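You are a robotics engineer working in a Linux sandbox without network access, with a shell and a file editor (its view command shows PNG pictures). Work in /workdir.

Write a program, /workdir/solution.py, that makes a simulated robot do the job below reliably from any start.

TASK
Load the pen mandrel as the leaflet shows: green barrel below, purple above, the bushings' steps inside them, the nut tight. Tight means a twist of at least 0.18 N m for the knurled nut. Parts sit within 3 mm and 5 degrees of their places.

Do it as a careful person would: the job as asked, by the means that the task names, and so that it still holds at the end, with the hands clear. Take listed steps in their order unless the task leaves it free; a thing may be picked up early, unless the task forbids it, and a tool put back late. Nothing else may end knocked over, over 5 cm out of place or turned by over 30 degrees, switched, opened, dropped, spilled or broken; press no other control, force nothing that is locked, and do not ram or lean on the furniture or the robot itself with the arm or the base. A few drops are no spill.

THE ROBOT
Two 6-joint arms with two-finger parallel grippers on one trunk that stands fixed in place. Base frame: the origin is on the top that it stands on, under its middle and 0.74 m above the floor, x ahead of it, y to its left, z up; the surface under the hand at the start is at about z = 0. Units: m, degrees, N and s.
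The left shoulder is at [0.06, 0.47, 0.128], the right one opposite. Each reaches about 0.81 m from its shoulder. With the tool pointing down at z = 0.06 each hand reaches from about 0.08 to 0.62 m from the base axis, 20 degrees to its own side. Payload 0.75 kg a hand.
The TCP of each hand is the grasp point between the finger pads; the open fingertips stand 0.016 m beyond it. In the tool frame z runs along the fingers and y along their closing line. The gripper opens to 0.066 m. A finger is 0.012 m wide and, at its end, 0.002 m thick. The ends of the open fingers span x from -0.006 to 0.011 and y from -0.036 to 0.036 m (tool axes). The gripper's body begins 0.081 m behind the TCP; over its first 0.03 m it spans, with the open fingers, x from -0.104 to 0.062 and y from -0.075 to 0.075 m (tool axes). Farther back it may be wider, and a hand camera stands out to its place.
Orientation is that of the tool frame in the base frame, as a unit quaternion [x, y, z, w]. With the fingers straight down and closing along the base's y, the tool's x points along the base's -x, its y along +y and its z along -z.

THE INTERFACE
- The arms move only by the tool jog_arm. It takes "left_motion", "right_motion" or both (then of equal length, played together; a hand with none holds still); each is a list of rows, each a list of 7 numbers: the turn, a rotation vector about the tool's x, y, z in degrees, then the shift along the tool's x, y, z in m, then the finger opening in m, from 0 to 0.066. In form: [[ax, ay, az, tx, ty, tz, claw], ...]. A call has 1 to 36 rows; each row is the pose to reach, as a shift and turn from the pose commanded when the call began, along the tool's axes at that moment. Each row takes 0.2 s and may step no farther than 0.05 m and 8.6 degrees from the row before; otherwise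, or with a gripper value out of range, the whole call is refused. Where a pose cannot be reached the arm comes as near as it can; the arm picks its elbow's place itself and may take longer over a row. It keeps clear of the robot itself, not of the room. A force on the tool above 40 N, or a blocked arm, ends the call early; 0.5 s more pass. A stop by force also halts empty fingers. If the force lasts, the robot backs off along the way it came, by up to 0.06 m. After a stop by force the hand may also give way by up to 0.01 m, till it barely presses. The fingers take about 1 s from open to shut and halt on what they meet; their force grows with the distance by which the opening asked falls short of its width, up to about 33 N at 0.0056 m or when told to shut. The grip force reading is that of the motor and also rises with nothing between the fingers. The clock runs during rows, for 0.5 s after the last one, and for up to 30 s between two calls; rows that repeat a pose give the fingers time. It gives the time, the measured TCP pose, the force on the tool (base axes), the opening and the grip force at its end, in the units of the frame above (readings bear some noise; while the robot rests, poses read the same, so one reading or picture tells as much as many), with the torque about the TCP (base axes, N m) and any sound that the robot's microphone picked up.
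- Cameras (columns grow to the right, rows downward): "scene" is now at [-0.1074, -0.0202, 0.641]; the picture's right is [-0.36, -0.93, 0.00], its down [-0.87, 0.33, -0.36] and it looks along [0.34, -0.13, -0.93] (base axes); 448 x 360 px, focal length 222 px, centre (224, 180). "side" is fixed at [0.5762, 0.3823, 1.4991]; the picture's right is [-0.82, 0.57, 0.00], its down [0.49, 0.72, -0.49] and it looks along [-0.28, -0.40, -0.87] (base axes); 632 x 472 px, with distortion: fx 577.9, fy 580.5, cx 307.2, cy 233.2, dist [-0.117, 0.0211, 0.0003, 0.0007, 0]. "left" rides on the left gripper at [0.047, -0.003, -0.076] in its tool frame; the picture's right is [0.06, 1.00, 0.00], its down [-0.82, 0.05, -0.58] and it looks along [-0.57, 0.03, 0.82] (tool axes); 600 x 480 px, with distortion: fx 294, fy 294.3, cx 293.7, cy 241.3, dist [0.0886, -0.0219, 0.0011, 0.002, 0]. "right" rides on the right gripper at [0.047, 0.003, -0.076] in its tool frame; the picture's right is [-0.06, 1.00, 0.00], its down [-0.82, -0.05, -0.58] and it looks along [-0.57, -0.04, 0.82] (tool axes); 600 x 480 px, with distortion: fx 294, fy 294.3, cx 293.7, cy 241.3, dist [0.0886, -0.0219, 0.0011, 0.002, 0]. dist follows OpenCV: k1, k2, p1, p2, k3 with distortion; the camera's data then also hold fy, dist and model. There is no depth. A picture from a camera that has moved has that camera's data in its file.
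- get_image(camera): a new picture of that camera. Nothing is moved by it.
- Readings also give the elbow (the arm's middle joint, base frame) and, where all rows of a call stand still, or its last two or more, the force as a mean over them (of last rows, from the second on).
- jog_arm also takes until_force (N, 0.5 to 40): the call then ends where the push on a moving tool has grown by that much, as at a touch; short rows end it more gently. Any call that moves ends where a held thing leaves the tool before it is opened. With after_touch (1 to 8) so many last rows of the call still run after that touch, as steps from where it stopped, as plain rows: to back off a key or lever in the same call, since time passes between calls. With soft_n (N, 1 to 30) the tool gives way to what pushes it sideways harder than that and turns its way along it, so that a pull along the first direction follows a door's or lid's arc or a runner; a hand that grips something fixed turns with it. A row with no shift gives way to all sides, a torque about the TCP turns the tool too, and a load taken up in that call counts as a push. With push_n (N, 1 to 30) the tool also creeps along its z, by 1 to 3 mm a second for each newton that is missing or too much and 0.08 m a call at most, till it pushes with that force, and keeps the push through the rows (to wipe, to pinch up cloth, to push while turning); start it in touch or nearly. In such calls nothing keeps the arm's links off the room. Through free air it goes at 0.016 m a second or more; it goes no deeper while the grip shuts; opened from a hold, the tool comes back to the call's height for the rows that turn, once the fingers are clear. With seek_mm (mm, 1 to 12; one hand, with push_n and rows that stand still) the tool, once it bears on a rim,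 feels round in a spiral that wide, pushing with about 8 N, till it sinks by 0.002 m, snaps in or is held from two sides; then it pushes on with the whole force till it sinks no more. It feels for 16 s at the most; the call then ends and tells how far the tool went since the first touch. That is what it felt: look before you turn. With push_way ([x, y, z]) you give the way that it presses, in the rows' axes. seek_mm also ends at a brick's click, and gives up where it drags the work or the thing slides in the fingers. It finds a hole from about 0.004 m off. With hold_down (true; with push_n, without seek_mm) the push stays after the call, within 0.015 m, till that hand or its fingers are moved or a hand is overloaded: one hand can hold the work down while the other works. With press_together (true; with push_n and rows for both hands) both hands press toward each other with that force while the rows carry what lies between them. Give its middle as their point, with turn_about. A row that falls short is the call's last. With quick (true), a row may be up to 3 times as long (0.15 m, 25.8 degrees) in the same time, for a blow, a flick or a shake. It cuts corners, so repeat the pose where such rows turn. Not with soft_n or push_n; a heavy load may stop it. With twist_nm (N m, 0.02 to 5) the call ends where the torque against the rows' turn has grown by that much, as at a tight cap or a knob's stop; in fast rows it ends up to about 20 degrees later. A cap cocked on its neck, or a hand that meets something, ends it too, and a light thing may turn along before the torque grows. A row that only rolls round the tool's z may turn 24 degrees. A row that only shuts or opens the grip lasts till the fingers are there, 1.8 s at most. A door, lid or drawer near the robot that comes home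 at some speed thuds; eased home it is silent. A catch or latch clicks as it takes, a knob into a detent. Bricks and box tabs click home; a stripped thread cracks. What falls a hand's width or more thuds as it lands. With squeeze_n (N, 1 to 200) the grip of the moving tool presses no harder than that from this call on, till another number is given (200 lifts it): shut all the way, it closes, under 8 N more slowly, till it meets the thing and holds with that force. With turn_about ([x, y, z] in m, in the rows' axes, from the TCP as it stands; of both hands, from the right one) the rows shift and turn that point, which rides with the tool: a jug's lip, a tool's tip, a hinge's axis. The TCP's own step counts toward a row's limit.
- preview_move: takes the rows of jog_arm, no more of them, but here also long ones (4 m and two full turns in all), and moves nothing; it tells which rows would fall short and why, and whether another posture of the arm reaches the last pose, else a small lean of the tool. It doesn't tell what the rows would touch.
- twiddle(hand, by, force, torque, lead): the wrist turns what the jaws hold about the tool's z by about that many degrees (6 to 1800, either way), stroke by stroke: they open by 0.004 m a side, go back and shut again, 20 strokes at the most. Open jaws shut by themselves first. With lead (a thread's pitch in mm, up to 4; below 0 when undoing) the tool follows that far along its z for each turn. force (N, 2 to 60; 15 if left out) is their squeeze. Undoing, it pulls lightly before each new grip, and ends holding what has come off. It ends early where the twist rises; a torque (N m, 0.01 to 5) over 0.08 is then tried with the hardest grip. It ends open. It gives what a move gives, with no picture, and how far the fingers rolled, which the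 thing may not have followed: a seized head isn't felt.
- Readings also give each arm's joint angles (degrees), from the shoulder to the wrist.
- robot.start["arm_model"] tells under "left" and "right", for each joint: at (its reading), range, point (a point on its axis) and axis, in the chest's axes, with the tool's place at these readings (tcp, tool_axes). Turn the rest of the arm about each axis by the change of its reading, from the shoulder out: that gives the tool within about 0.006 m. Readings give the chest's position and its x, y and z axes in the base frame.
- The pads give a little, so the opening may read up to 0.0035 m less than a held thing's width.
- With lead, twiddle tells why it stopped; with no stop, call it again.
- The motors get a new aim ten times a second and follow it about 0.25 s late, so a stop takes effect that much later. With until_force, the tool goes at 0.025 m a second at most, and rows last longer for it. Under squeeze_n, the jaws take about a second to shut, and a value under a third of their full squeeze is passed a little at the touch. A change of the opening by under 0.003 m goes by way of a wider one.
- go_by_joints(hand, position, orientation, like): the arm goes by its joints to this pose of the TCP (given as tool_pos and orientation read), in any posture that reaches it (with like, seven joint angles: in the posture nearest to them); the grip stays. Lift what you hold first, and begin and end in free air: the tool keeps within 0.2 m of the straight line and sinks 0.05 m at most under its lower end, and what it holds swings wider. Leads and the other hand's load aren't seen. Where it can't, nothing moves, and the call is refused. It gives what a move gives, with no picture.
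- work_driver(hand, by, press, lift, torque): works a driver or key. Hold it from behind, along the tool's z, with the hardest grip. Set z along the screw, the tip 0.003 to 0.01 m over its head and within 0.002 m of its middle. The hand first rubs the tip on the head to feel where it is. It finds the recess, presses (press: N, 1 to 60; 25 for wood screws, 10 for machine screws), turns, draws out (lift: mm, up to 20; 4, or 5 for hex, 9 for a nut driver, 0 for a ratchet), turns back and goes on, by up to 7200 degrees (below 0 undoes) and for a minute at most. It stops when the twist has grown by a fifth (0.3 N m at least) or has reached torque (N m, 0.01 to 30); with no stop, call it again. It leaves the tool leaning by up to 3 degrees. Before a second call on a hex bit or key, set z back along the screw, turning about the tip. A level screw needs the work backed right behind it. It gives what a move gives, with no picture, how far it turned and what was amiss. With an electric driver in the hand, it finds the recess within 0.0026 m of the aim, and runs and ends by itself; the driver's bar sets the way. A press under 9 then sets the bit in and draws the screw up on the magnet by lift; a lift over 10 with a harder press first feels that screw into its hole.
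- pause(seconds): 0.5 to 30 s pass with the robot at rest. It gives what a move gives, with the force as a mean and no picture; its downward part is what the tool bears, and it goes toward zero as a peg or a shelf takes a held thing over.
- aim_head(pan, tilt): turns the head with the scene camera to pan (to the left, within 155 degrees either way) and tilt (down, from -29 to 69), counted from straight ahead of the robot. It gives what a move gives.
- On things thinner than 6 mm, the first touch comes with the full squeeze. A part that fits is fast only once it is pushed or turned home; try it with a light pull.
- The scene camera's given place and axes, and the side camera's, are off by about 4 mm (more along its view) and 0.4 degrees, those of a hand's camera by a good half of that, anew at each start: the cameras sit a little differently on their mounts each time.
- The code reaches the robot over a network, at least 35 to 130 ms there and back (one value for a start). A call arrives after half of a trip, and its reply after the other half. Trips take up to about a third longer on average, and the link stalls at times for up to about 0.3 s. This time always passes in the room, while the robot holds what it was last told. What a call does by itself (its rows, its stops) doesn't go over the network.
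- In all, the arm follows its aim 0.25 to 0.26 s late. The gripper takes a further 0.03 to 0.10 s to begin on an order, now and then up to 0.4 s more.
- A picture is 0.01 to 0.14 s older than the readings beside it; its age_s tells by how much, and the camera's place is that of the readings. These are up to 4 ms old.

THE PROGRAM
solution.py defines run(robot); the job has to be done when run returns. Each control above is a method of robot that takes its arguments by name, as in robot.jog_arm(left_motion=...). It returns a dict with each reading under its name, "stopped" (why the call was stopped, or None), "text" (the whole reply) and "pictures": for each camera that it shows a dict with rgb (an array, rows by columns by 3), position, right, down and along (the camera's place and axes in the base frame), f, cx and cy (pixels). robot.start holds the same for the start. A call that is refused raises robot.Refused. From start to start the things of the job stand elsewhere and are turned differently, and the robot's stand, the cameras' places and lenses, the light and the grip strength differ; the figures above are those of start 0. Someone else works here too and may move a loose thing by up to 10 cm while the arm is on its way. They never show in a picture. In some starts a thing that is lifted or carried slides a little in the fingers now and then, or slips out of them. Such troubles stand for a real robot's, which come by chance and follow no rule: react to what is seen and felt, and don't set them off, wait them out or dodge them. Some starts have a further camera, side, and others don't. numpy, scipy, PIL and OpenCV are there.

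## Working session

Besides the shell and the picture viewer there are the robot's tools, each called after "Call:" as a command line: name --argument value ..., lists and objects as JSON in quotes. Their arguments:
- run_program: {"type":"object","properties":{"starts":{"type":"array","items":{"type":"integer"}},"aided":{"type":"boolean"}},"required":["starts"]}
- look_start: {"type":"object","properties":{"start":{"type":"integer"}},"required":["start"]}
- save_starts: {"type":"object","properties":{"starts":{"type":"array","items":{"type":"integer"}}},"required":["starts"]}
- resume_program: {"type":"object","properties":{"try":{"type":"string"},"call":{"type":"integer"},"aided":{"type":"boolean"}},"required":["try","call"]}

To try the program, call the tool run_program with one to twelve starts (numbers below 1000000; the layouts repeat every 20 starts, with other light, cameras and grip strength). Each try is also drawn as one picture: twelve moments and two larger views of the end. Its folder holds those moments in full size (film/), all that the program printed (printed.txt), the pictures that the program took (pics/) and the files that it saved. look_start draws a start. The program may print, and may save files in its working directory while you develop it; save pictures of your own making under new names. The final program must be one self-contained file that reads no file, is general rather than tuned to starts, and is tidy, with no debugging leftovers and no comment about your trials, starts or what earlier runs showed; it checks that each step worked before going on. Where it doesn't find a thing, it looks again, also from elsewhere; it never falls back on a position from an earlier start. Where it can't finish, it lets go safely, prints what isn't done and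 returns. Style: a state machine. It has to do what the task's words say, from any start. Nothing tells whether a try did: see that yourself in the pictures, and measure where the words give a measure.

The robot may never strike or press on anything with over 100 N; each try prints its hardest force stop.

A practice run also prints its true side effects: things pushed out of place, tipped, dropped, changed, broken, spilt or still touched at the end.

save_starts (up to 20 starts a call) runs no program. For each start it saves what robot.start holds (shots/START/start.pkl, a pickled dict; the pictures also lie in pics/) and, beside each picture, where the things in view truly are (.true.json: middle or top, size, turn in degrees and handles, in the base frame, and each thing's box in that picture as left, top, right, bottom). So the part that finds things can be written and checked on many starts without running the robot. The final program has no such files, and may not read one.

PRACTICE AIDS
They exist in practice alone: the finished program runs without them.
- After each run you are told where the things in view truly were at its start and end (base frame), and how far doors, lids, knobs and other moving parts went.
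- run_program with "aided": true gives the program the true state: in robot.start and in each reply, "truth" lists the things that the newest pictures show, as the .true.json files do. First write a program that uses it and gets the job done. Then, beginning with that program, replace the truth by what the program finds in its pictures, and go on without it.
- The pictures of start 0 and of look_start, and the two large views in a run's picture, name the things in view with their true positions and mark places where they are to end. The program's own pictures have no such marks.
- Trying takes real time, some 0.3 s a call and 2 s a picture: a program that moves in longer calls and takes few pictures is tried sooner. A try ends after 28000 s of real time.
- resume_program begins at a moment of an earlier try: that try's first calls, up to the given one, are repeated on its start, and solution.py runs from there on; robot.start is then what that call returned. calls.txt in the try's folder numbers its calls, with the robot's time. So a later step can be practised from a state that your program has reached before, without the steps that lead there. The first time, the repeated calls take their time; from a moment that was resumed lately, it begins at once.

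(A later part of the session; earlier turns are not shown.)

Call:
run_program --starts '[208,209,210,211,212,213,214,215,216,217]' --aided true

```text
start 208: the program ran to its end; ended at 408 s after 413 calls; force stops 0; side effects: none; picture: runs/031_start208/film.png
truly, at the start (base frame, m): black spacer middle [0.165, -0.12, 0.024], turned 90.0 degrees; end bushing middle [0.165, -0.4, 0.025], turned 90.0 degrees; green pen barrel middle [0.235, -0.37, 0.041], turned 90.0 degrees; double bushing middle [0.165, 0.0, 0.03], turned 90.0 degrees; purple pen barrel middle [0.235, -0.09, 0.036], turned 90.0 degrees; end bushing middle [0.165, -0.06, 0.027], turned 90.0 degrees; black spacer middle [0.165, -0.34, 0.024], turned 90.0 degrees; knurled nut middle [0.2, -0.46, 0.023], turned -90.0 degrees; mandrel leaflet middle [0.421, -0.331, 0.133], turned -95.0 degrees; blue t-shirt middle [0.342, 0.233, 0.031]; red t-shirt middle [0.668, -0.323, 0.031]; mandrel stand middle [0.2, -0.23, 0.126], turned -90.0 degrees; mandrel parts board middle [0.2, -0.23, 0.013], turned -90.0 degrees; folded green t-shirt middle [0.095, 0.195, 0.031], turned -89.0 degrees; folded green t-shirt middle [0.105, 0.199, 0.01], turned -91.0 degrees
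truly, at the end (base frame, m): black spacer middle [0.165, -0.12, 0.024], turned 91.0 degrees; end bushing middle [0.251, -0.287, 0.024], turned -141.0 degrees; green pen barrel middle [0.23, -0.335, 0.041], turned 113.0 degrees; double bushing middle [0.147, -0.086, 0.028], turned 71.0 degrees; purple pen barrel middle [0.31, -0.126, 0.01], turned 83.0 degrees; end bushing middle [0.164, -0.068, 0.034], turned 83.0 degrees; black spacer middle [0.088, -0.303, 0.009], turned -150.0 degrees; knurled nut middle [0.226, -0.459, 0.023], turned -97.0 degrees; mandrel leaflet middle [0.421, -0.331, 0.133], turned -95.0 degrees; blue t-shirt middle [0.342, 0.233, 0.031]; mandrel stand middle [0.2, -0.23, 0.126], turned -90.0 degrees; mandrel parts board middle [0.2, -0.23, 0.013], turned -90.0 degrees; folded green t-shirt middle [0.095, 0.195, 0.031], turned -89.0 degrees; folded green t-shirt middle [0.105, 0.199, 0.01], turned -91.0 degrees; red t-shirt middle [0.668, -0.323, 0.031]

start 209: the program ran to its end; ended at 463 s after 461 calls; force stops 0; side effects: none; picture: runs/031_start209/film.png
truly, at the start (base frame, m): black spacer middle [0.165, -0.12, 0.024], turned 90.0 degrees; end bushing middle [0.165, -0.4, 0.025], turned 90.0 degrees; green pen barrel middle [0.235, -0.37, 0.041], turned 90.0 degrees; double bushing middle [0.165, 0.0, 0.03], turned 90.0 degrees; purple pen barrel middle [0.235, -0.09, 0.036], turned 90.0 degrees; end bushing middle [0.165, -0.06, 0.027], turned 90.0 degrees; black spacer middle [0.165, -0.34, 0.024], turned 90.0 degrees; knurled nut middle [0.2, -0.46, 0.023], turned -90.0 degrees; mandrel leaflet middle [0.425, -0.275, 0.133], turned -87.0 degrees; blue t-shirt middle [0.342, 0.233, 0.031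]; mandrel stand middle [0.2, -0.23, 0.126], turned -90.0 degrees; red t-shirt middle [0.668, -0.323, 0.031]; mandrel parts board middle [0.2, -0.23, 0.013], turned -90.0 degrees; folded green t-shirt middle [0.095, 0.195, 0.031], turned -89.0 degrees; folded green t-shirt middle [0.105, 0.199, 0.01], turned -91.0 degrees
truly, at the end (base frame, m): black spacer middle [0.161, -0.136, 0.024], turned 42.0 degrees; end bushing middle [0.191, -0.363, 0.022], turned 174.0 degrees; green pen barrel middle [0.261, -0.332, 0.024], turned 147.0 degrees; double bushing middle [0.165, 0.0, 0.03], turned 90.0 degrees; purple pen barrel middle [0.191, -0.086, 0.024], turned 84.0 degrees; end bushing middle [0.138, -0.134, 0.022], turned -168.0 degrees; black spacer middle [0.175, -0.329, 0.024], turned 106.0 degrees; knurled nut middle [0.326, -0.426, 0.01], turned -110.0 degrees; blue t-shirt middle [0.342, 0.233, 0.031]; mandrel leaflet middle [0.425, -0.275, 0.133], turned -87.0 degrees; mandrel stand middle [0.2, -0.23, 0.126], turned -90.0 degrees; mandrel parts board middle [0.2, -0.23, 0.013], turned -90.0 degrees; red t-shirt middle [0.668, -0.323, 0.031]; folded green t-shirt middle [0.095, 0.195, 0.031], turned -89.0 degrees; folded green t-shirt middle [0.105, 0.199, 0.01], turned -91.0 degrees

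start 210: the program ran to its end; ended at 412 s after 454 calls; force stops 0; side effects: none; picture: runs/031_start210/film.png
truly, at the start (base frame, m): black spacer middle [0.165, -0.12, 0.024], turned 90.0 degrees; green pen barrel middle [0.235, -0.37, 0.041], turned 90.0 degrees; purple pen barrel middle [0.235, -0.09, 0.036], turned 90.0 degrees; black spacer middle [0.165, -0.34, 0.024], turned 90.0 degrees; knurled nut middle [0.2, -0.46, 0.023], turned -90.0 degrees; mandrel leaflet middle [0.437, -0.287, 0.133], turned -83.0 degrees; blue t-shirt middle [0.342, 0.233, 0.031]; mandrel stand middle [0.2, -0.23, 0.126], turned -90.0 degrees; mandrel parts board middle [0.2, -0.23, 0.013], turned -90.0 degrees; folded green t-shirt middle [0.095, 0.195, 0.031], turned -89.0 degrees
truly, at the end (base frame, m): black spacer middle [0.174, -0.134, 0.024], turned 55.0 degrees; green pen barrel middle [0.338, -0.39, 0.01], turned 177.0 degrees; double bushing middle [0.13, -0.108, 0.022], turned 147.0 degrees; purple pen barrel middle [0.193, -0.095, 0.024], turned 68.0 degrees; black spacer middle [0.165, -0.341, 0.024], turned 106.0 degrees; knurled nut middle [0.267, -0.441, 0.023], turned -27.0 degrees; blue t-shirt middle [0.342, 0.233, 0.031]; mandrel leaflet middle [0.437, -0.287, 0.133], turned -83.0 degrees; mandrel stand middle [0.2, -0.23, 0.126], turned -90.0 degrees; mandrel parts board middle [0.2, -0.23, 0.013], turned -90.0 degrees; folded green t-shirt middle [0.095, 0.195, 0.031], turned -89.0 degrees

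start 211: the program ran to its end; ended at 418 s after 425 calls; force stops 0; side effects: none; picture: runs/031_start211/film.png
truly, at the start (base frame, m): black spacer middle [0.165, -0.12, 0.024], turned 90.0 degrees; end bushing middle [0.165, -0.4, 0.025], turned 90.0 degrees; green pen barrel middle [0.235, -0.37, 0.041], turned 90.0 degrees; double bushing middle [0.165, 0.0, 0.03], turned 90.0 degrees; purple pen barrel middle [0.235, -0.09, 0.036], turned 90.0 degrees; end bushing middle [0.165, -0.06, 0.027], turned 90.0 degrees; black spacer middle [0.165, -0.34, 0.024], turned 90.0 degrees; knurled nut middle [0.2, -0.46, 0.023], turned -90.0 degrees; mandrel leaflet middle [0.423, -0.319, 0.133], turned -91.0 degrees; blue t-shirt middle [0.342, 0.233, 0.031]; red t-shirt middle [0.668, -0.323, 0.031]; mandrel stand middle [0.2, -0.23, 0.126], turned -90.0 degrees; mandrel parts board middle [0.2, -0.23, 0.013], turned -90.0 degrees; folded green t-shirt middle [0.095, 0.195, 0.031], turned -89.0 degrees; folded green t-shirt middle [0.105, 0.199, 0.01], turned -91.0 degrees
truly, at the end (base frame, m): black spacer middle [0.139, -0.136, 0.023], turned 127.0 degrees; end bushing middle [0.243, -0.402, 0.022], turned 78.0 degrees; green pen barrel middle [0.277, -0.371, 0.024], turned 92.0 degrees; double bushing middle [0.122, -0.055, 0.022], turned 91.0 degrees; purple pen barrel middle [0.261, -0.135, 0.024], turned 72.0 degrees; end bushing middle [0.2, -0.08, 0.025], turned 76.0 degrees; black spacer middle [0.164, -0.34, 0.024], turned 104.0 degrees; knurled nut middle [0.252, -0.425, 0.023], turned 7.0 degrees; mandrel leaflet middle [0.423, -0.319, 0.133], turned -91.0 degrees; blue t-shirt middle [0.342, 0.233, 0.031]; mandrel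 stand middle [0.2, -0.23, 0.126], turned -90.0 degrees; mandrel parts board middle [0.2, -0.23, 0.013], turned -90.0 degrees; folded green t-shirt middle [0.095, 0.195, 0.031], turned -89.0 degrees; folded green t-shirt middle [0.105, 0.199, 0.01], turned -91.0 degrees; red t-shirt middle [0.668, -0.323, 0.031]

start 212: the program ran to its end; ended at 442 s after 442 calls; force stops 0; side effects: none; picture: runs/031_start212/film.png
truly, at the start (base frame, m): black spacer middle [0.165, -0.12, 0.024], turned 90.0 degrees; green pen barrel middle [0.235, -0.37, 0.041], turned 90.0 degrees; double bushing middle [0.165, 0.0, 0.03], turned 90.0 degrees; purple pen barrel middle [0.235, -0.09, 0.036], turned 90.0 degrees; end bushing middle [0.165, -0.06, 0.027], turned 90.0 degrees; black spacer middle [0.165, -0.34, 0.024], turned 90.0 degrees; knurled nut middle [0.2, -0.46, 0.023], turned -90.0 degrees; mandrel leaflet middle [0.432, -0.263, 0.133], turned -89.0 degrees; blue t-shirt middle [0.342, 0.233, 0.031]; mandrel stand middle [0.2, -0.23, 0.126], turned -90.0 degrees; mandrel parts board middle [0.2, -0.23, 0.013], turned -90.0 degrees; folded green t-shirt middle [0.095, 0.195, 0.031], turned -89.0 degrees
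truly, at the end (base frame, m): black spacer middle [0.165, -0.12, 0.024], turned 101.0 degrees; end bushing middle [0.192, -0.308, 0.025], turned 107.0 degrees; green pen barrel middle [0.228, -0.328, 0.041], turned 108.0 degrees; double bushing middle [0.077, 0.016, 0.008], turned -53.0 degrees; purple pen barrel middle [0.227, -0.131, 0.024], turned 172.0 degrees; end bushing middle [0.192, -0.102, 0.022], turned -156.0 degrees; black spacer middle [0.165, -0.339, 0.024], turned 73.0 degrees; knurled nut middle [0.243, -0.418, 0.027], turned -75.0 degrees; blue t-shirt middle [0.342, 0.233, 0.031]; mandrel leaflet middle [0.432, -0.263, 0.133], turned -89.0 degrees; mandrel stand middle [0.2, -0.23, 0.126], turned -90.0 degrees; mandrel parts board middle [0.2, -0.23, 0.013], turned -90.0 degrees; folded green t-shirt middle [0.095, 0.195, 0.031], turned -89.0 degrees

start 213: the program ran to its end; ended at 398 s after 443 calls; force stops 0; side effects: none; picture: runs/031_start213/film.png
truly, at the start (base frame, m): green pen barrel middle [0.235, -0.37, 0.041], turned 90.0 degrees; purple pen barrel middle [0.235, -0.09, 0.036], turned 90.0 degrees; knurled nut middle [0.2, -0.46, 0.023], turned -90.0 degrees; mandrel leaflet middle [0.433, -0.316, 0.133], turned -81.0 degrees; blue t-shirt middle [0.342, 0.233, 0.031]; red t-shirt middle [0.668, -0.323, 0.031]; mandrel stand middle [0.2, -0.23, 0.126], turned -90.0 degrees; mandrel parts board middle [0.2, -0.23, 0.013], turned -90.0 degrees; folded green t-shirt middle [0.095, 0.195, 0.031], turned -89.0 degrees; folded green t-shirt middle [0.105, 0.199, 0.01], turned -91.0 degrees
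truly, at the end (base frame, m): green pen barrel middle [0.264, -0.334, 0.024], turned 149.0 degrees; purple pen barrel middle [0.216, -0.132, 0.024], turned 149.0 degrees; knurled nut middle [0.218, -0.459, 0.023], turned -90.0 degrees; mandrel leaflet middle [0.433, -0.316, 0.133], turned -81.0 degrees; blue t-shirt middle [0.342, 0.233, 0.031]; mandrel stand middle [0.2, -0.23, 0.126], turned -90.0 degrees; mandrel parts board middle [0.2, -0.23, 0.013], turned -90.0 degrees; folded green t-shirt middle [0.095, 0.195, 0.031], turned -89.0 degrees; folded green t-shirt middle [0.105, 0.199, 0.01], turned -91.0 degrees; red t-shirt middle [0.668, -0.323, 0.031]

start 214: the program ran to its end; ended at 352 s after 450 calls; force stops 0; side effects: none; picture: runs/031_start214/film.png
truly, at the start (base frame, m): black spacer middle [0.165, -0.12, 0.024], turned 90.0 degrees; green pen barrel middle [0.235, -0.37, 0.041], turned 90.0 degrees; double bushing middle [0.165, 0.0, 0.03], turned 90.0 degrees; purple pen barrel middle [0.235, -0.09, 0.036], turned 90.0 degrees; end bushing middle [0.165, -0.06, 0.027], turned 90.0 degrees; black spacer middle [0.165, -0.34, 0.024], turned 90.0 degrees; knurled nut middle [0.2, -0.46, 0.023], turned -90.0 degrees; mandrel leaflet middle [0.405, -0.276, 0.133], turned -86.0 degrees; blue t-shirt middle [0.342, 0.233, 0.031]; red t-shirt middle [0.668, -0.323, 0.031]; mandrel stand middle [0.2, -0.23, 0.126], turned -90.0 degrees; mandrel parts board middle [0.2, -0.23, 0.013], turned -90.0 degrees; folded green t-shirt middle [0.095, 0.195, 0.031], turned -89.0 degrees; folded green t-shirt middle [0.105, 0.199, 0.01], turned -91.0 degrees
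truly, at the end (base frame, m): black spacer middle [0.223, -0.081, 0.023], turned 157.0 degrees; green pen barrel middle [0.267, -0.388, 0.024], turned 58.0 degrees; double bushing middle [0.131, -0.047, 0.022], turned 59.0 degrees; purple pen barrel middle [0.245, -0.124, 0.024], turned 14.0 degrees; end bushing middle [0.199, -0.059, 0.025], turned 132.0 degrees; black spacer middle [0.165, -0.34, 0.024], turned 97.0 degrees; knurled nut middle [0.209, -0.401, 0.025], turned -178.0 degrees; blue t-shirt middle [0.342, 0.233, 0.031]; mandrel leaflet middle [0.405, -0.276, 0.133], turned -86.0 degrees; mandrel stand middle [0.2, -0.23, 0.126], turned -90.0 degrees; mandrel parts board middle [0.2, -0.23, 0.013], turned -90.0 degrees; red t-shirt middle [0.668, -0.323, 0.031]; folded green t-shirt middle [0.095, 0.195, 0.031], turned -89.0 degrees; folded green t-shirt middle [0.105, 0.199, 0.01], turned -91.0 degrees

start 215: the program ran to its end; ended at 401 s after 451 calls; force stops 0; side effects: mandrel spacer0 on the floor; picture: runs/031_start215/film.png
truly, at the start (base frame, m): black spacer middle [0.165, -0.12, 0.024], turned 90.0 degrees; end bushing middle [0.165, -0.4, 0.025], turned 90.0 degrees; green pen barrel middle [0.235, -0.37, 0.041], turned 90.0 degrees; double bushing middle [0.165, 0.0, 0.03], turned 90.0 degrees; purple pen barrel middle [0.235, -0.09, 0.036], turned 90.0 degrees; end bushing middle [0.165, -0.06, 0.027], turned 90.0 degrees; black spacer middle [0.165, -0.34, 0.024], turned 90.0 degrees; knurled nut middle [0.2, -0.46, 0.023], turned -90.0 degrees; mandrel leaflet middle [0.442, -0.3, 0.133], turned -96.0 degrees; blue t-shirt middle [0.342, 0.233, 0.031]; mandrel stand middle [0.2, -0.23, 0.126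], turned -90.0 degrees; red t-shirt middle [0.668, -0.323, 0.031]; mandrel parts board middle [0.2, -0.23, 0.013], turned -90.0 degrees; folded green t-shirt middle [0.095, 0.195, 0.031], turned -89.0 degrees; folded green t-shirt middle [0.105, 0.199, 0.01], turned -91.0 degrees
truly, at the end (base frame, m): black spacer middle [-0.434, 0.052, -0.73], turned 92.0 degrees; end bushing middle [0.292, -0.32, 0.011], turned -124.0 degrees; green pen barrel middle [0.235, -0.37, 0.041], turned 100.0 degrees; double bushing middle [0.165, -0.027, 0.028], turned 83.0 degrees; purple pen barrel middle [0.25, -0.133, 0.024], turned 42.0 degrees; end bushing middle [0.172, -0.142, 0.022], turned 47.0 degrees; black spacer middle [0.172, -0.318, 0.024], turned 107.0 degrees; knurled nut middle [0.22, -0.421, 0.023], turned -85.0 degrees; blue t-shirt middle [0.342, 0.233, 0.031]; mandrel leaflet middle [0.442, -0.3, 0.133], turned -96.0 degrees; mandrel stand middle [0.2, -0.23, 0.126], turned -90.0 degrees; mandrel parts board middle [0.2, -0.23, 0.013], turned -90.0 degrees; folded green t-shirt middle [0.095, 0.195, 0.031], turned -89.0 degrees; folded green t-shirt middle [0.105, 0.199, 0.01], turned -91.0 degrees; red t-shirt middle [0.668, -0.323, 0.031]

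start 216: the program ran to its end; ended at 357 s after 399 calls; force stops 2, the hardest at 48 N; side effects: none; picture: runs/031_start216/film.png
truly, at the start (base frame, m): black spacer middle [0.165, -0.12, 0.024], turned 90.0 degrees; end bushing middle [0.165, -0.4, 0.025], turned 90.0 degrees; green pen barrel middle [0.235, -0.37, 0.041], turned 90.0 degrees; double bushing middle [0.165, 0.0, 0.03], turned 90.0 degrees; purple pen barrel middle [0.235, -0.09, 0.036], turned 90.0 degrees; end bushing middle [0.165, -0.06, 0.027], turned 90.0 degrees; black spacer middle [0.165, -0.34, 0.024], turned 90.0 degrees; knurled nut middle [0.2, -0.46, 0.023], turned -90.0 degrees; mandrel leaflet middle [0.441, -0.316, 0.133], turned -87.0 degrees; blue t-shirt middle [0.342, 0.233, 0.031]; mandrel stand middle [0.2, -0.23, 0.126], turned -90.0 degrees; red t-shirt middle [0.668, -0.323, 0.031]; mandrel parts board middle [0.2, -0.23, 0.013], turned -90.0 degrees; folded green t-shirt middle [0.095, 0.195, 0.031], turned -89.0 degrees; folded green t-shirt middle [0.105, 0.199, 0.01], turned -91.0 degrees
truly, at the end (base frame, m): black spacer middle [0.164, -0.121, 0.024], turned 87.0 degrees; end bushing middle [0.334, -0.253, 0.011], turned 93.0 degrees; green pen barrel middle [0.265, -0.357, 0.024], turned 108.0 degrees; double bushing middle [0.14, -0.091, 0.028], turned 74.0 degrees; purple pen barrel middle [0.192, -0.112, 0.024], turned -118.0 degrees; end bushing middle [0.169, -0.087, 0.022], turned 60.0 degrees; black spacer middle [0.181, -0.372, 0.023], turned -9.0 degrees; knurled nut middle [0.239, -0.399, 0.023], turned -91.0 degrees; mandrel leaflet middle [0.441, -0.316, 0.133], turned -87.0 degrees; blue t-shirt middle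 [0.342, 0.233, 0.031]; mandrel stand middle [0.2, -0.23, 0.126], turned -90.0 degrees; mandrel parts board middle [0.2, -0.23, 0.013], turned -90.0 degrees; folded green t-shirt middle [0.095, 0.195, 0.031], turned -89.0 degrees; folded green t-shirt middle [0.105, 0.199, 0.01], turned -91.0 degrees; red t-shirt middle [0.668, -0.323, 0.031]

start 217: the program ran to its end; ended at 397 s after 355 calls; force stops 0; side effects: none; picture: runs/031_start217/film.png
truly, at the start (base frame, m): black spacer middle [0.165, -0.12, 0.024], turned 90.0 degrees; end bushing middle [0.165, -0.4, 0.025], turned 90.0 degrees; green pen barrel middle [0.235, -0.37, 0.041], turned 90.0 degrees; double bushing middle [0.165, 0.0, 0.03], turned 90.0 degrees; purple pen barrel middle [0.235, -0.09, 0.036], turned 90.0 degrees; end bushing middle [0.165, -0.06, 0.027], turned 90.0 degrees; black spacer middle [0.165, -0.34, 0.024], turned 90.0 degrees; knurled nut middle [0.2, -0.46, 0.023], turned -90.0 degrees; mandrel leaflet middle [0.446, -0.259, 0.133], turned -91.0 degrees; blue t-shirt middle [0.342, 0.233, 0.031]; red t-shirt middle [0.668, -0.323, 0.031]; mandrel stand middle [0.2, -0.23, 0.126], turned -90.0 degrees; mandrel parts board middle [0.2, -0.23, 0.013], turned -90.0 degrees; folded green t-shirt middle [0.095, 0.195, 0.031], turned -89.0 degrees; folded green t-shirt middle [0.105, 0.199, 0.01], turned -91.0 degrees
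truly, at the end (base frame, m): black spacer middle [0.151, -0.153, 0.023], turned 94.0 degrees; end bushing middle [0.256, -0.316, 0.022], turned -43.0 degrees; green pen barrel middle [0.203, -0.346, 0.024], turned 159.0 degrees; double bushing middle [0.157, -0.102, 0.022], turned 75.0 degrees; purple pen barrel middle [0.056, -0.087, 0.01], turned -50.0 degrees; end bushing middle [0.184, -0.093, 0.022], turned 130.0 degrees; black spacer middle [0.097, -0.334, 0.009], turned 7.0 degrees; knurled nut middle [0.258, -0.452, 0.023], turned -55.0 degrees; blue t-shirt middle [0.342, 0.233, 0.031]; mandrel leaflet middle [0.446, -0.259, 0.133], turned -91.0 degrees; mandrel stand middle [0.2, -0.23, 0.126], turned -90.0 degrees; mandrel parts board middle [0.2, -0.23, 0.013], turned -90.0 degrees; folded green t-shirt middle [0.095, 0.195, 0.031], turned -89.0 degrees; folded green t-shirt middle [0.105, 0.199, 0.01], turned -91.0 degrees
```

```bash
cd /workdir && wc -l src/*.py && ls dev runs | head -80
```

```text
  221 src/a_geometry.py
   66 src/b_things.py
  115 src/c_picture.py
  265 src/d_arm.py
  152 src/e_scene.py
  194 src/f_parts.py
  639 src/g_job.py
 1652 total
dev:
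after.sh
base.py
build.py
cache.py
cal1.pkl
cal14.pkl
cal16.pkl
cal2.pkl
cal3.pkl
cal6.pkl
calls.py
dbg.py
e1.py
e2.py
e3.py
e4.py
e5.py
e6.py
e7.py
ed.py
fit0.pkl
grab_held.py
grab_survey.py
hand.py
kin.py
land.py
logwrap.py
mont.py
nut.py
o1
o2
over.py
replay.py
src_028
stats.py
t1.py
t10.py
t11.py
t12.py
t13.py
t14.py
t15.py
t16.py
t17.py
t18.py
t19.py
t2.py
t20.py
t21.py
t22.py
t23.py
t24.py
t25.py
t26.py
t27.py
t3.py
t4.py
t5.py
t6.py
t63.py
t6b.py
t7.py
t8.py
t9.py
tail.py
tail_drop.py
tail_drop2.py
tail_eba.py
tail_lay.py
tail_map.py
tail_mix.py
tail_set.py
tail_slip.py
th.py
thlib.py
tl.py
tl2.py
tl3.py
trace.py
```

```bash
cd /workdir && cat src/a_geometry.py src/b_things.py src/c_picture.py
```

```text
"""Loads a pen mandrel with the right arm.

The arm's readings are first corrected against the hand camera. Then each part is found, picked up,
threaded on the rod, carried down to its seat and checked, and last the nut is screwed tight.
"""
from dataclasses import dataclass, field
from itertools import product

import cv2
import numpy as np
from scipy import ndimage
from scipy.optimize import least_squares, linear_sum_assignment
from scipy.spatial.transform import Rotation

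UP = np.array([0.0, 0.0, 1.0])
MM = 0.001


# ---------------------------------------------------------------- geometry

def unit(v):
    return v / (np.linalg.norm(v, axis=-1, keepdims=True) + 1e-12)


def turn(rotvec):
    return Rotation.from_rotvec(rotvec).as_matrix()


def rotvec(matrix):
    return Rotation.from_matrix(matrix).as_rotvec()


def heading(yaw):
    return np.array([np.cos(np.radians(yaw)), np.sin(np.radians(yaw)), 0.0])


def bearing(v):
    return float(np.degrees(np.arctan2(v[1], v[0])))


def angle(a, b):
    return float(np.degrees(np.arccos(np.clip(unit(a) @ unit(b), -1, 1))))


def apart(a, b):
    """The level distance between two points."""
    return float(np.linalg.norm((a - b)[:2]))


def at_height(p, z):
    return np.array([p[0], p[1], z])


def tool_axes(yaw, lean=0.0):
    """The tool pointing down with its camera looking toward yaw; lean swings the fingers that way."""
    return Rotation.from_euler("ZY", [yaw, 180 - lean], degrees=True).as_matrix()


def line(a, b, count):
    """Points along an edge, each row with the edge's direction: [x, y, z, dx, dy, dz]."""
    a, b = np.asarray(a, float), np.asarray(b, float)
    share = (np.arange(count)[:, None] + 0.5) / count
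    return np.hstack([a + (b - a) * share, np.tile(unit(b - a), (count, 1))])


def slab_edges(middle, yaw, length, width, bottom, top, eye, pitch):
    """The edges of a flat box that can be seen from eye."""
    along, across = heading(yaw) * length / 2, heading(yaw + 90) * width / 2
    edges = []
    for out, half in ((along, across), (across, -along), (-along, -across), (-across, along)):
        faces_eye = (eye - middle - out) @ out > 0
        heights = [top] if not faces_eye else [bottom] if top - bottom < 4 * MM else [bottom, top]
        for z in heights:
            mid = at_height(middle, z) + out
            edges.append(line(mid - half, mid + half, int(2 * np.linalg.norm(half) / pitch)))
    return np.vstack(edges)


def twist(position, axes, to_position, to_axes):
    """The turn and the shift that lead from one pose to another."""
    return np.concatenate([rotvec(to_axes @ axes.T), to_position - position])


def twisted(position, axes, by):
    return position + by[3:], turn(by[:3]) @ axes


def raised(pose, by):
    return pose[0] + by * UP, pose[1]


def moved(edges, by, centre):
    """Edge rows after a twist about centre; several twists give as many copies."""
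    by = np.asarray(by)
    back = np.swapaxes(turn(by[..., :3]), -1, -2)
    return np.concatenate([(edges[:, :3] - centre) @ back + centre + by[..., None, 3:], edges[:, 3:] @ back], axis=-1)


def shifted(edges, by):
    """Edge rows after a level shift or one in space; several shifts give as many copies."""
    by = np.asarray(by)
    return edges + np.concatenate([by, np.zeros((*by.shape[:-1], 6 - by.shape[-1]))], axis=-1)[..., None, :]


def grid(reach, pitch):
    ticks = pitch * np.arange(-round(reach / pitch), round(reach / pitch) + 1)
    return np.stack(np.meshgrid(ticks, ticks), axis=-1).reshape(-1, 2)


def best_of(trials):
    """Of tuples that begin with a merit, the one with the highest."""
    return max(trials, key=lambda trial: trial[0])


def tamed(misfit, scale):
    """Residuals whose squares grow only slowly beyond scale, so that stray matches count little."""
    return np.sign(misfit) * scale * np.sqrt(np.log1p((misfit / scale) ** 2))


def climb(score, spread, widths, count=500):
    """The offsets, within about spread, that score best: found by sampling ever more narrowly."""
    draw = np.random.default_rng(0).multivariate_normal
    middle, scatter = np.zeros(len(spread)), np.eye(len(spread))
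    for width in widths:
        trials = draw(middle, scatter, count)
        merit = score(trials * spread, width) * np.exp(-0.01 * (trials ** 2).sum(axis=1))
        best = trials[np.argsort(-merit)[:count // 12]]
        middle, scatter = best[:count // 24].mean(axis=0), 1.3 * np.cov(best.T) + 0.0004 * np.eye(len(spread))
    return middle * spread


class Body:
    """A turned shape, given in mm: outline (radius, height) from foot to top, sharp rims, and bore."""

    def __init__(self, outline, rims, bore=0.0, pitch=1.5):
        self.radii, self.heights = np.array(outline, float).T * MM
        self.rims = np.array(rims, float).reshape(-1, 2) * MM
        self.bore, self.pitch = bore * MM, pitch * MM
        self.length, self.radius = self.heights[-1], self.radii.max()
        self.belly = self.heights[self.radii > self.radius - 0.1 * MM].mean()

    def hides(self, points, foot, axis, eye):
        """Which of the points lie behind this body."""
        steps = np.geomspace(0.7 * MM, 0.22, 48)[:, None, None]
        steps = np.minimum(steps, np.linalg.norm(eye - points, axis=1)[:, None])
        probes = points + steps * unit(eye - points) - foot
        height = probes @ axis
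        radius = np.linalg.norm(probes - height[..., None] * axis, axis=-1)
        skin = 0.15 * MM
        inside = ((height > skin) & (height < self.length - skin) & (radius > self.bore)
                  & (radius < np.interp(height, self.heights, self.radii) - skin))
        return inside.any(axis=0)

    def edges(self, foot, axis, eye):
        """The silhouette and the rims that can be seen from eye."""
        eye_height = (eye - foot) @ axis
        near = eye - foot - eye_height * axis
        distance, near = np.linalg.norm(near) + 1e-9, unit(near)
        side = np.cross(axis, near)
        edges = []
        for r0, r1, h0, h1 in zip(self.radii, self.radii[1:], self.heights, self.heights[1:]):
            count = int((h1 - h0) / self.pitch)
            if not count:
                continue
            slope = (r1 - r0) / (h1 - h0)
            h = h0 + (h1 - h0) * (np.arange(count)[:, None] + 0.5) / count
            r = r0 + slope * (h - h0)
            cos = (r + slope * (eye_height - h)) / distance
            for sign in (-1, 1):
                out = cos * near + sign * np.sqrt(np.maximum(1 - cos ** 2, 0)) * side
                rows = np.hstack([foot + r * out + h * axis, unit(axis + slope * out)])
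                edges.append(rows[np.abs(cos[:, 0]) < 0.97])
        for r, h in self.rims:
            count = max(12, int(2 * np.pi * r / self.pitch))
            a = 2 * np.pi * (np.arange(count)[:, None] + 0.5) / count
            out = np.cos(a) * near + np.sin(a) * side
            edges.append(np.hstack([foot + r * out + h * axis, np.cross(axis, out)]))
        edges = np.vstack(edges)
        return edges[~self.hides(edges[:, :3], foot, axis, eye)]


@dataclass
class Solid:
    """A body at a place."""
    body: Body
    foot: np.ndarray
    axis: np.ndarray = field(default_factory=UP.copy)

    @property
    def middle(self):
        return self.foot + self.axis * self.body.length / 2

    @property
    def top(self):
        return self.foot + self.axis * self.body.length

    @property
    def lies(self):
        return abs(self.axis[2]) < 0.5

    def reversed(self):
        return Solid(self.body, self.top, -self.axis)

    def edges(self, eye, others=()):
        return unhidden(self.body.edges(self.foot, self.axis, eye), eye, others)

    def moved(self, by, centre):
        row = moved(np.concatenate([self.foot, self.axis])[None], by, centre)[0]
        return Solid(self.body, row[:3], row[3:])

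    def into(self, position, axes):
        return Solid(self.body, (self.foot - position) @ axes, self.axis @ axes)

    def out_of(self, position, axes):
        return Solid(self.body, position + axes @ self.foot, axes @ self.axis)


def unhidden(edges, eye, solids):
    for solid in solids:
        edges = edges[~solid.body.hides(edges[:, :3], solid.foot, solid.axis, eye)]
    return edges


# ---------------------------------------------------------------- the things

BOARD_LENGTH, BOARD_WIDTH, BOARD_TOP = 0.56, 0.16, 0.014
BOARD_TINT = 0.195, -0.295   # log of red over green, and of blue over green
MAT_WIDTH, MAT_TOP = 0.14, 0.016

DISC = Body([(60, 0), (60, 18.5), (56, 22.2)], [(60, 0), (60, 18.5), (56, 22.2)], pitch=5)
COLLAR = Body([(11, 0), (11, 11.8)], [(11, 11.8)], pitch=3)
SHAFT = Body([(3.08, 0), (3.08, 171)], [], pitch=4)
THREAD = Body([(3.08, 0), (3.08, 14.7), (1.9, 16)], [(3.08, 14.7)], pitch=1)
THREAD_PITCH = 1.27 * MM
STEP = 7 * MM


@dataclass(eq=False)
class Kind:
    """A kind of part, with its foot being the end that goes on the rod first."""
    name: str
    body: Body
    colour: str
    grip: float             # how high over the foot the pads take it
    sunk: float = 0.0       # how far the foot goes into the part below it
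    socketed: bool = False  # whether it is kept with its step in a socket

    @property
    def reversible(self):
        return np.allclose(self.body.radii, self.body.radii[::-1], atol=0.01 * MM, rtol=0)


def barrel(length):
    heights = np.linspace(0, length, 10)
    radii = 10.2 - 1.5 * (2 * heights / length - 1) ** 2
    return Body(list(zip(radii, heights)), [(8.7, 0), (8.7, length), (5.55, 0), (5.55, length)], bore=5.3)


def bushing(step_below, step_above):
    low = 7 * step_below
    high = low + 14
    outline, rims = [(7.7, low), (7.7, high)], [(7.7, low), (7.7, high), (3.9, 0), (3.9, high + 7 * step_above)]
    if step_below:
        outline, rims = [(4.3, 0), (5.2, 2), (5.2, 7), *outline], [*rims, (5.2, low)]
    if step_above:
        outline, rims = [*outline, (5.2, high), (5.2, high + 5), (4.3, high + 7)], [*rims, (5.2, high)]
    return Body(outline, rims, bore=3.2, pitch=1.2)


SPACER = Kind("black spacer", Body([(9.1, 0), (9.1, 20)], [(9.1, 0), (9.1, 20), (3.45, 0), (3.45, 20)], 3.2),
              "black", 0.014)
STEP_UP = Kind("lower end bushing", bushing(False, True), "steel", 0.013)
DOUBLE = Kind("double bushing", bushing(True, True), "steel", 0.022, STEP, socketed=True)
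STEP_DOWN = Kind("upper end bushing", bushing(True, False), "steel", 0.022, STEP, socketed=True)
GREEN = Kind("green barrel", barrel(54), "green", 0.030, STEP)
PURPLE = Kind("purple barrel", barrel(44), "purple", 0.024, STEP)
NUT = Kind("knurled nut", Body([(8, 0), (8, 6), (13.8, 6), (13.8, 18)],
                               [(8, 0), (13.8, 6), (13.8, 18), (3.9, 0), (3.9, 18)], 3.0), "brass", 0.014)
ORDER = (SPACER, STEP_UP, GREEN, DOUBLE, PURPLE, STEP_DOWN, SPACER, NUT)

COLOURS = {
    "green": lambda red, blue, light: (red < -0.15) & (blue < -0.15),
    "purple": lambda red, blue, light: (red > 0.1) & (blue > 0.2),
    "brass": lambda red, blue, light: (red > 0.05) & (blue < -0.65),
    "black": lambda red, blue, light: (np.abs(red) < 0.17) & (np.abs(blue) < 0.24) & (light < 4.6),
    "steel": lambda red, blue, light: (np.abs(red) < 0.14) & (np.abs(blue) < 0.16),
}


# ---------------------------------------------------------------- pictures

class Picture:
    """A picture with its lens and its camera's pose, and the search for a model's edges in it."""

    def __init__(self, data):
        self.rgb = data["rgb"]
        self.eye = np.array(data["position"], float)
        self.axes = Rotation.from_matrix(np.array([data["right"], data["down"], data["along"]]).T).as_matrix()
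        self.focal = np.array([data["f"], data.get("fy", data["f"])])
        self.centre = np.array([data["cx"], data["cy"]])
        self.dist = np.array(data.get("dist", np.zeros(5)), float)
        self.size = np.array(self.rgb.shape[1::-1])
        self.tone = cv2.GaussianBlur(16 * np.sqrt(self.rgb.astype(np.float32) + 4), (0, 0), 0.7)
        light = np.log(cv2.GaussianBlur(self.rgb.astype(np.float32), (0, 0), 0.7) + 6)
        self.red, self.blue, self.light = light[..., 0] - light[..., 1], light[..., 2] - light[..., 1], light[..., 1]
        self.blocked = np.zeros(self.rgb.shape[:2], bool)

    def balance(self, wood):
        """Takes out the camera's colour cast, by points that lie on the board."""
        pixels = self.project(wood)
        columns, rows = pixels[self.shows(pixels)].astype(int).T
        if len(rows) > 40:
            for plane, usual in zip((self.red, self.blue), BOARD_TINT):
                plane -= np.clip(np.median(plane[rows, columns]) - usual, -0.12, 0.12)

    def project(self, points):
        local = (points - self.eye) @ self.axes
        depth = np.maximum(local[..., 2], MM)
        x, y = local[..., 0] / depth, local[..., 1] / depth
        k1, k2, p1, p2, k3 = self.dist
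        r2 = np.minimum(x * x + y * y, 2.5)
        gain = 1 + r2 * (k1 + r2 * (k2 + r2 * k3))
        u = x * gain + 2 * p1 * x * y + p2 * (r2 + 2 * np.minimum(x * x, 2.5))
        v = y * gain + 2 * p2 * x * y + p1 * (r2 + 2 * np.minimum(y * y, 2.5))
        return np.clip(np.stack([u, v], axis=-1) * self.focal + self.centre, -3000, 3000)

    def on_plane(self, pixel, z):
        """Where the ray through a pixel meets the level plane at z; None if it never does."""
        matrix = np.array([[self.focal[0], 0, self.centre[0]], [0, self.focal[1], self.centre[1]], [0, 0, 1]])
        ideal = cv2.undistortPoints(np.array([[pixel]], float), matrix, self.dist).ravel()
        ray = self.axes @ np.append(ideal, 1)
        return self.eye + ray * (z - self.eye[2]) / ray[2] if ray[2] < -0.05 else None

    def shows(self, pixels):
        inside = ((pixels > 2) & (pixels < self.size - 3)).all(axis=-1)
        index = np.clip(pixels, 0, self.size - 1).astype(int)
        return inside & ~self.blocked[index[..., 1], index[..., 0]]

    @staticmethod
    def sample(image, pixels):
        flat = pixels.reshape(-1, pixels.shape[-2], 2).astype(np.float32)
        values = cv2.remap(image, flat[..., 0], flat[..., 1], cv2.INTER_LINEAR, borderMode=cv2.BORDER_REPLICATE)
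        return values.reshape(pixels.shape[:-1] + image.shape[2:])

    def trace(self, edges):
        """The pixels of edge points, and the unit normals there."""
        pixels = self.project(edges[..., :3])
        along = unit(self.project(edges[..., :3] + 1e-4 * edges[..., 3:]) - pixels)
        return pixels, np.stack([-along[..., 1], along[..., 0]], axis=-1)

    def support(self, edges, width=1.0):
        """How well each set of edge points lies on edges of the picture that run the same way, 0 to 1."""
        pixels, normals = self.trace(edges)
        along = normals[..., ::-1] * [1, -1]
        across, lengthwise = (np.linalg.norm(self.sample(self.tone, pixels + width * way)
                                             - self.sample(self.tone, pixels - width * way), axis=-1)
                              for way in (normals, along))
        step = np.maximum(across - lengthwise - 1.5 * width, 0)
        shown = self.shows(pixels)
        return (step / (step + 10) * shown).sum(axis=-1) / np.maximum(shown.sum(axis=-1), 0.4 * shown.shape[-1])

    def match(self, edges, reach):
        """For each edge point the picture's edge within reach pixels: its place, normal and weight."""
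        pixels, normals = self.trace(edges)
        offsets = np.arange(-reach - 1, reach + 1.01, 0.5)
        probes = pixels[:, None] + offsets[:, None] * normals[:, None]
        along = (normals[:, ::-1] * [1, -1])[:, None]
        tone = sum(self.sample(self.tone, probes + k * along) for k in (-1, 0, 1)) / 3
        slope = np.linalg.norm(tone[:, 2:] - tone[:, :-2], axis=2)
        before, here, after = slope[:, :-2], slope[:, 1:-1], slope[:, 2:]
        offsets = offsets[2:-2]
        merit = np.minimum(here, 25) * np.exp(-(offsets / reach) ** 2) * ((here >= before) & (here >= after))
        best = np.arange(len(edges)), merit.argmax(axis=1)
        bend = np.minimum(before[best] - 2 * here[best] + after[best], -1e-6)
        offset = offsets[best[1]] + np.clip(0.25 * (before[best] - after[best]) / bend, -0.25, 0.25)
        weight = np.clip((here[best] - 2) / 8, 0, 1) * (merit[best] > 0) * self.shows(pixels)
        return pixels + offset[:, None] * normals, normals, weight

    def misfit(self, edges, matches):
        targets, normals, weight = matches
        return ((self.project(edges[:, :3]) - targets) * normals).sum(axis=1) * weight

    def agreement(self, edges):
        """The share of the edge points in view that lie within a pixel of an edge of the picture."""
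        targets, normals, weight = self.match(edges, 2.5)
        near = np.abs(self.misfit(edges, (targets, normals, 1))) < 1
        return (near & (weight > 0.25)).sum() / max(self.shows(self.project(edges[:, :3])).sum(), 20)

    def covered_by(self, corners):
        """The mask of a flat shape with these corners."""
        rim = np.vstack([line(a, b, 12)[:, :3] for a, b in zip(corners, np.roll(corners, 1, axis=0))])
        mask = cv2.fillPoly(np.zeros(self.blocked.shape, np.uint8), [np.round(self.project(rim)).astype(np.int32)], 1)
        return mask > 0

    def blobs(self, mask, least):
        """The middle pixel and the area of each patch of a mask."""
        _, _, stats, middles = cv2.connectedComponentsWithStats((mask & ~self.blocked).astype(np.uint8))
        return [(middle, area) for middle, area in zip(middles[1:], stats[1:, 4]) if area >= least]

    def scale(self, point):
        """Pixels to the metre at a point."""
        return self.focal[0] / max((point - self.eye) @ self.axes[:, 2], MM)
```

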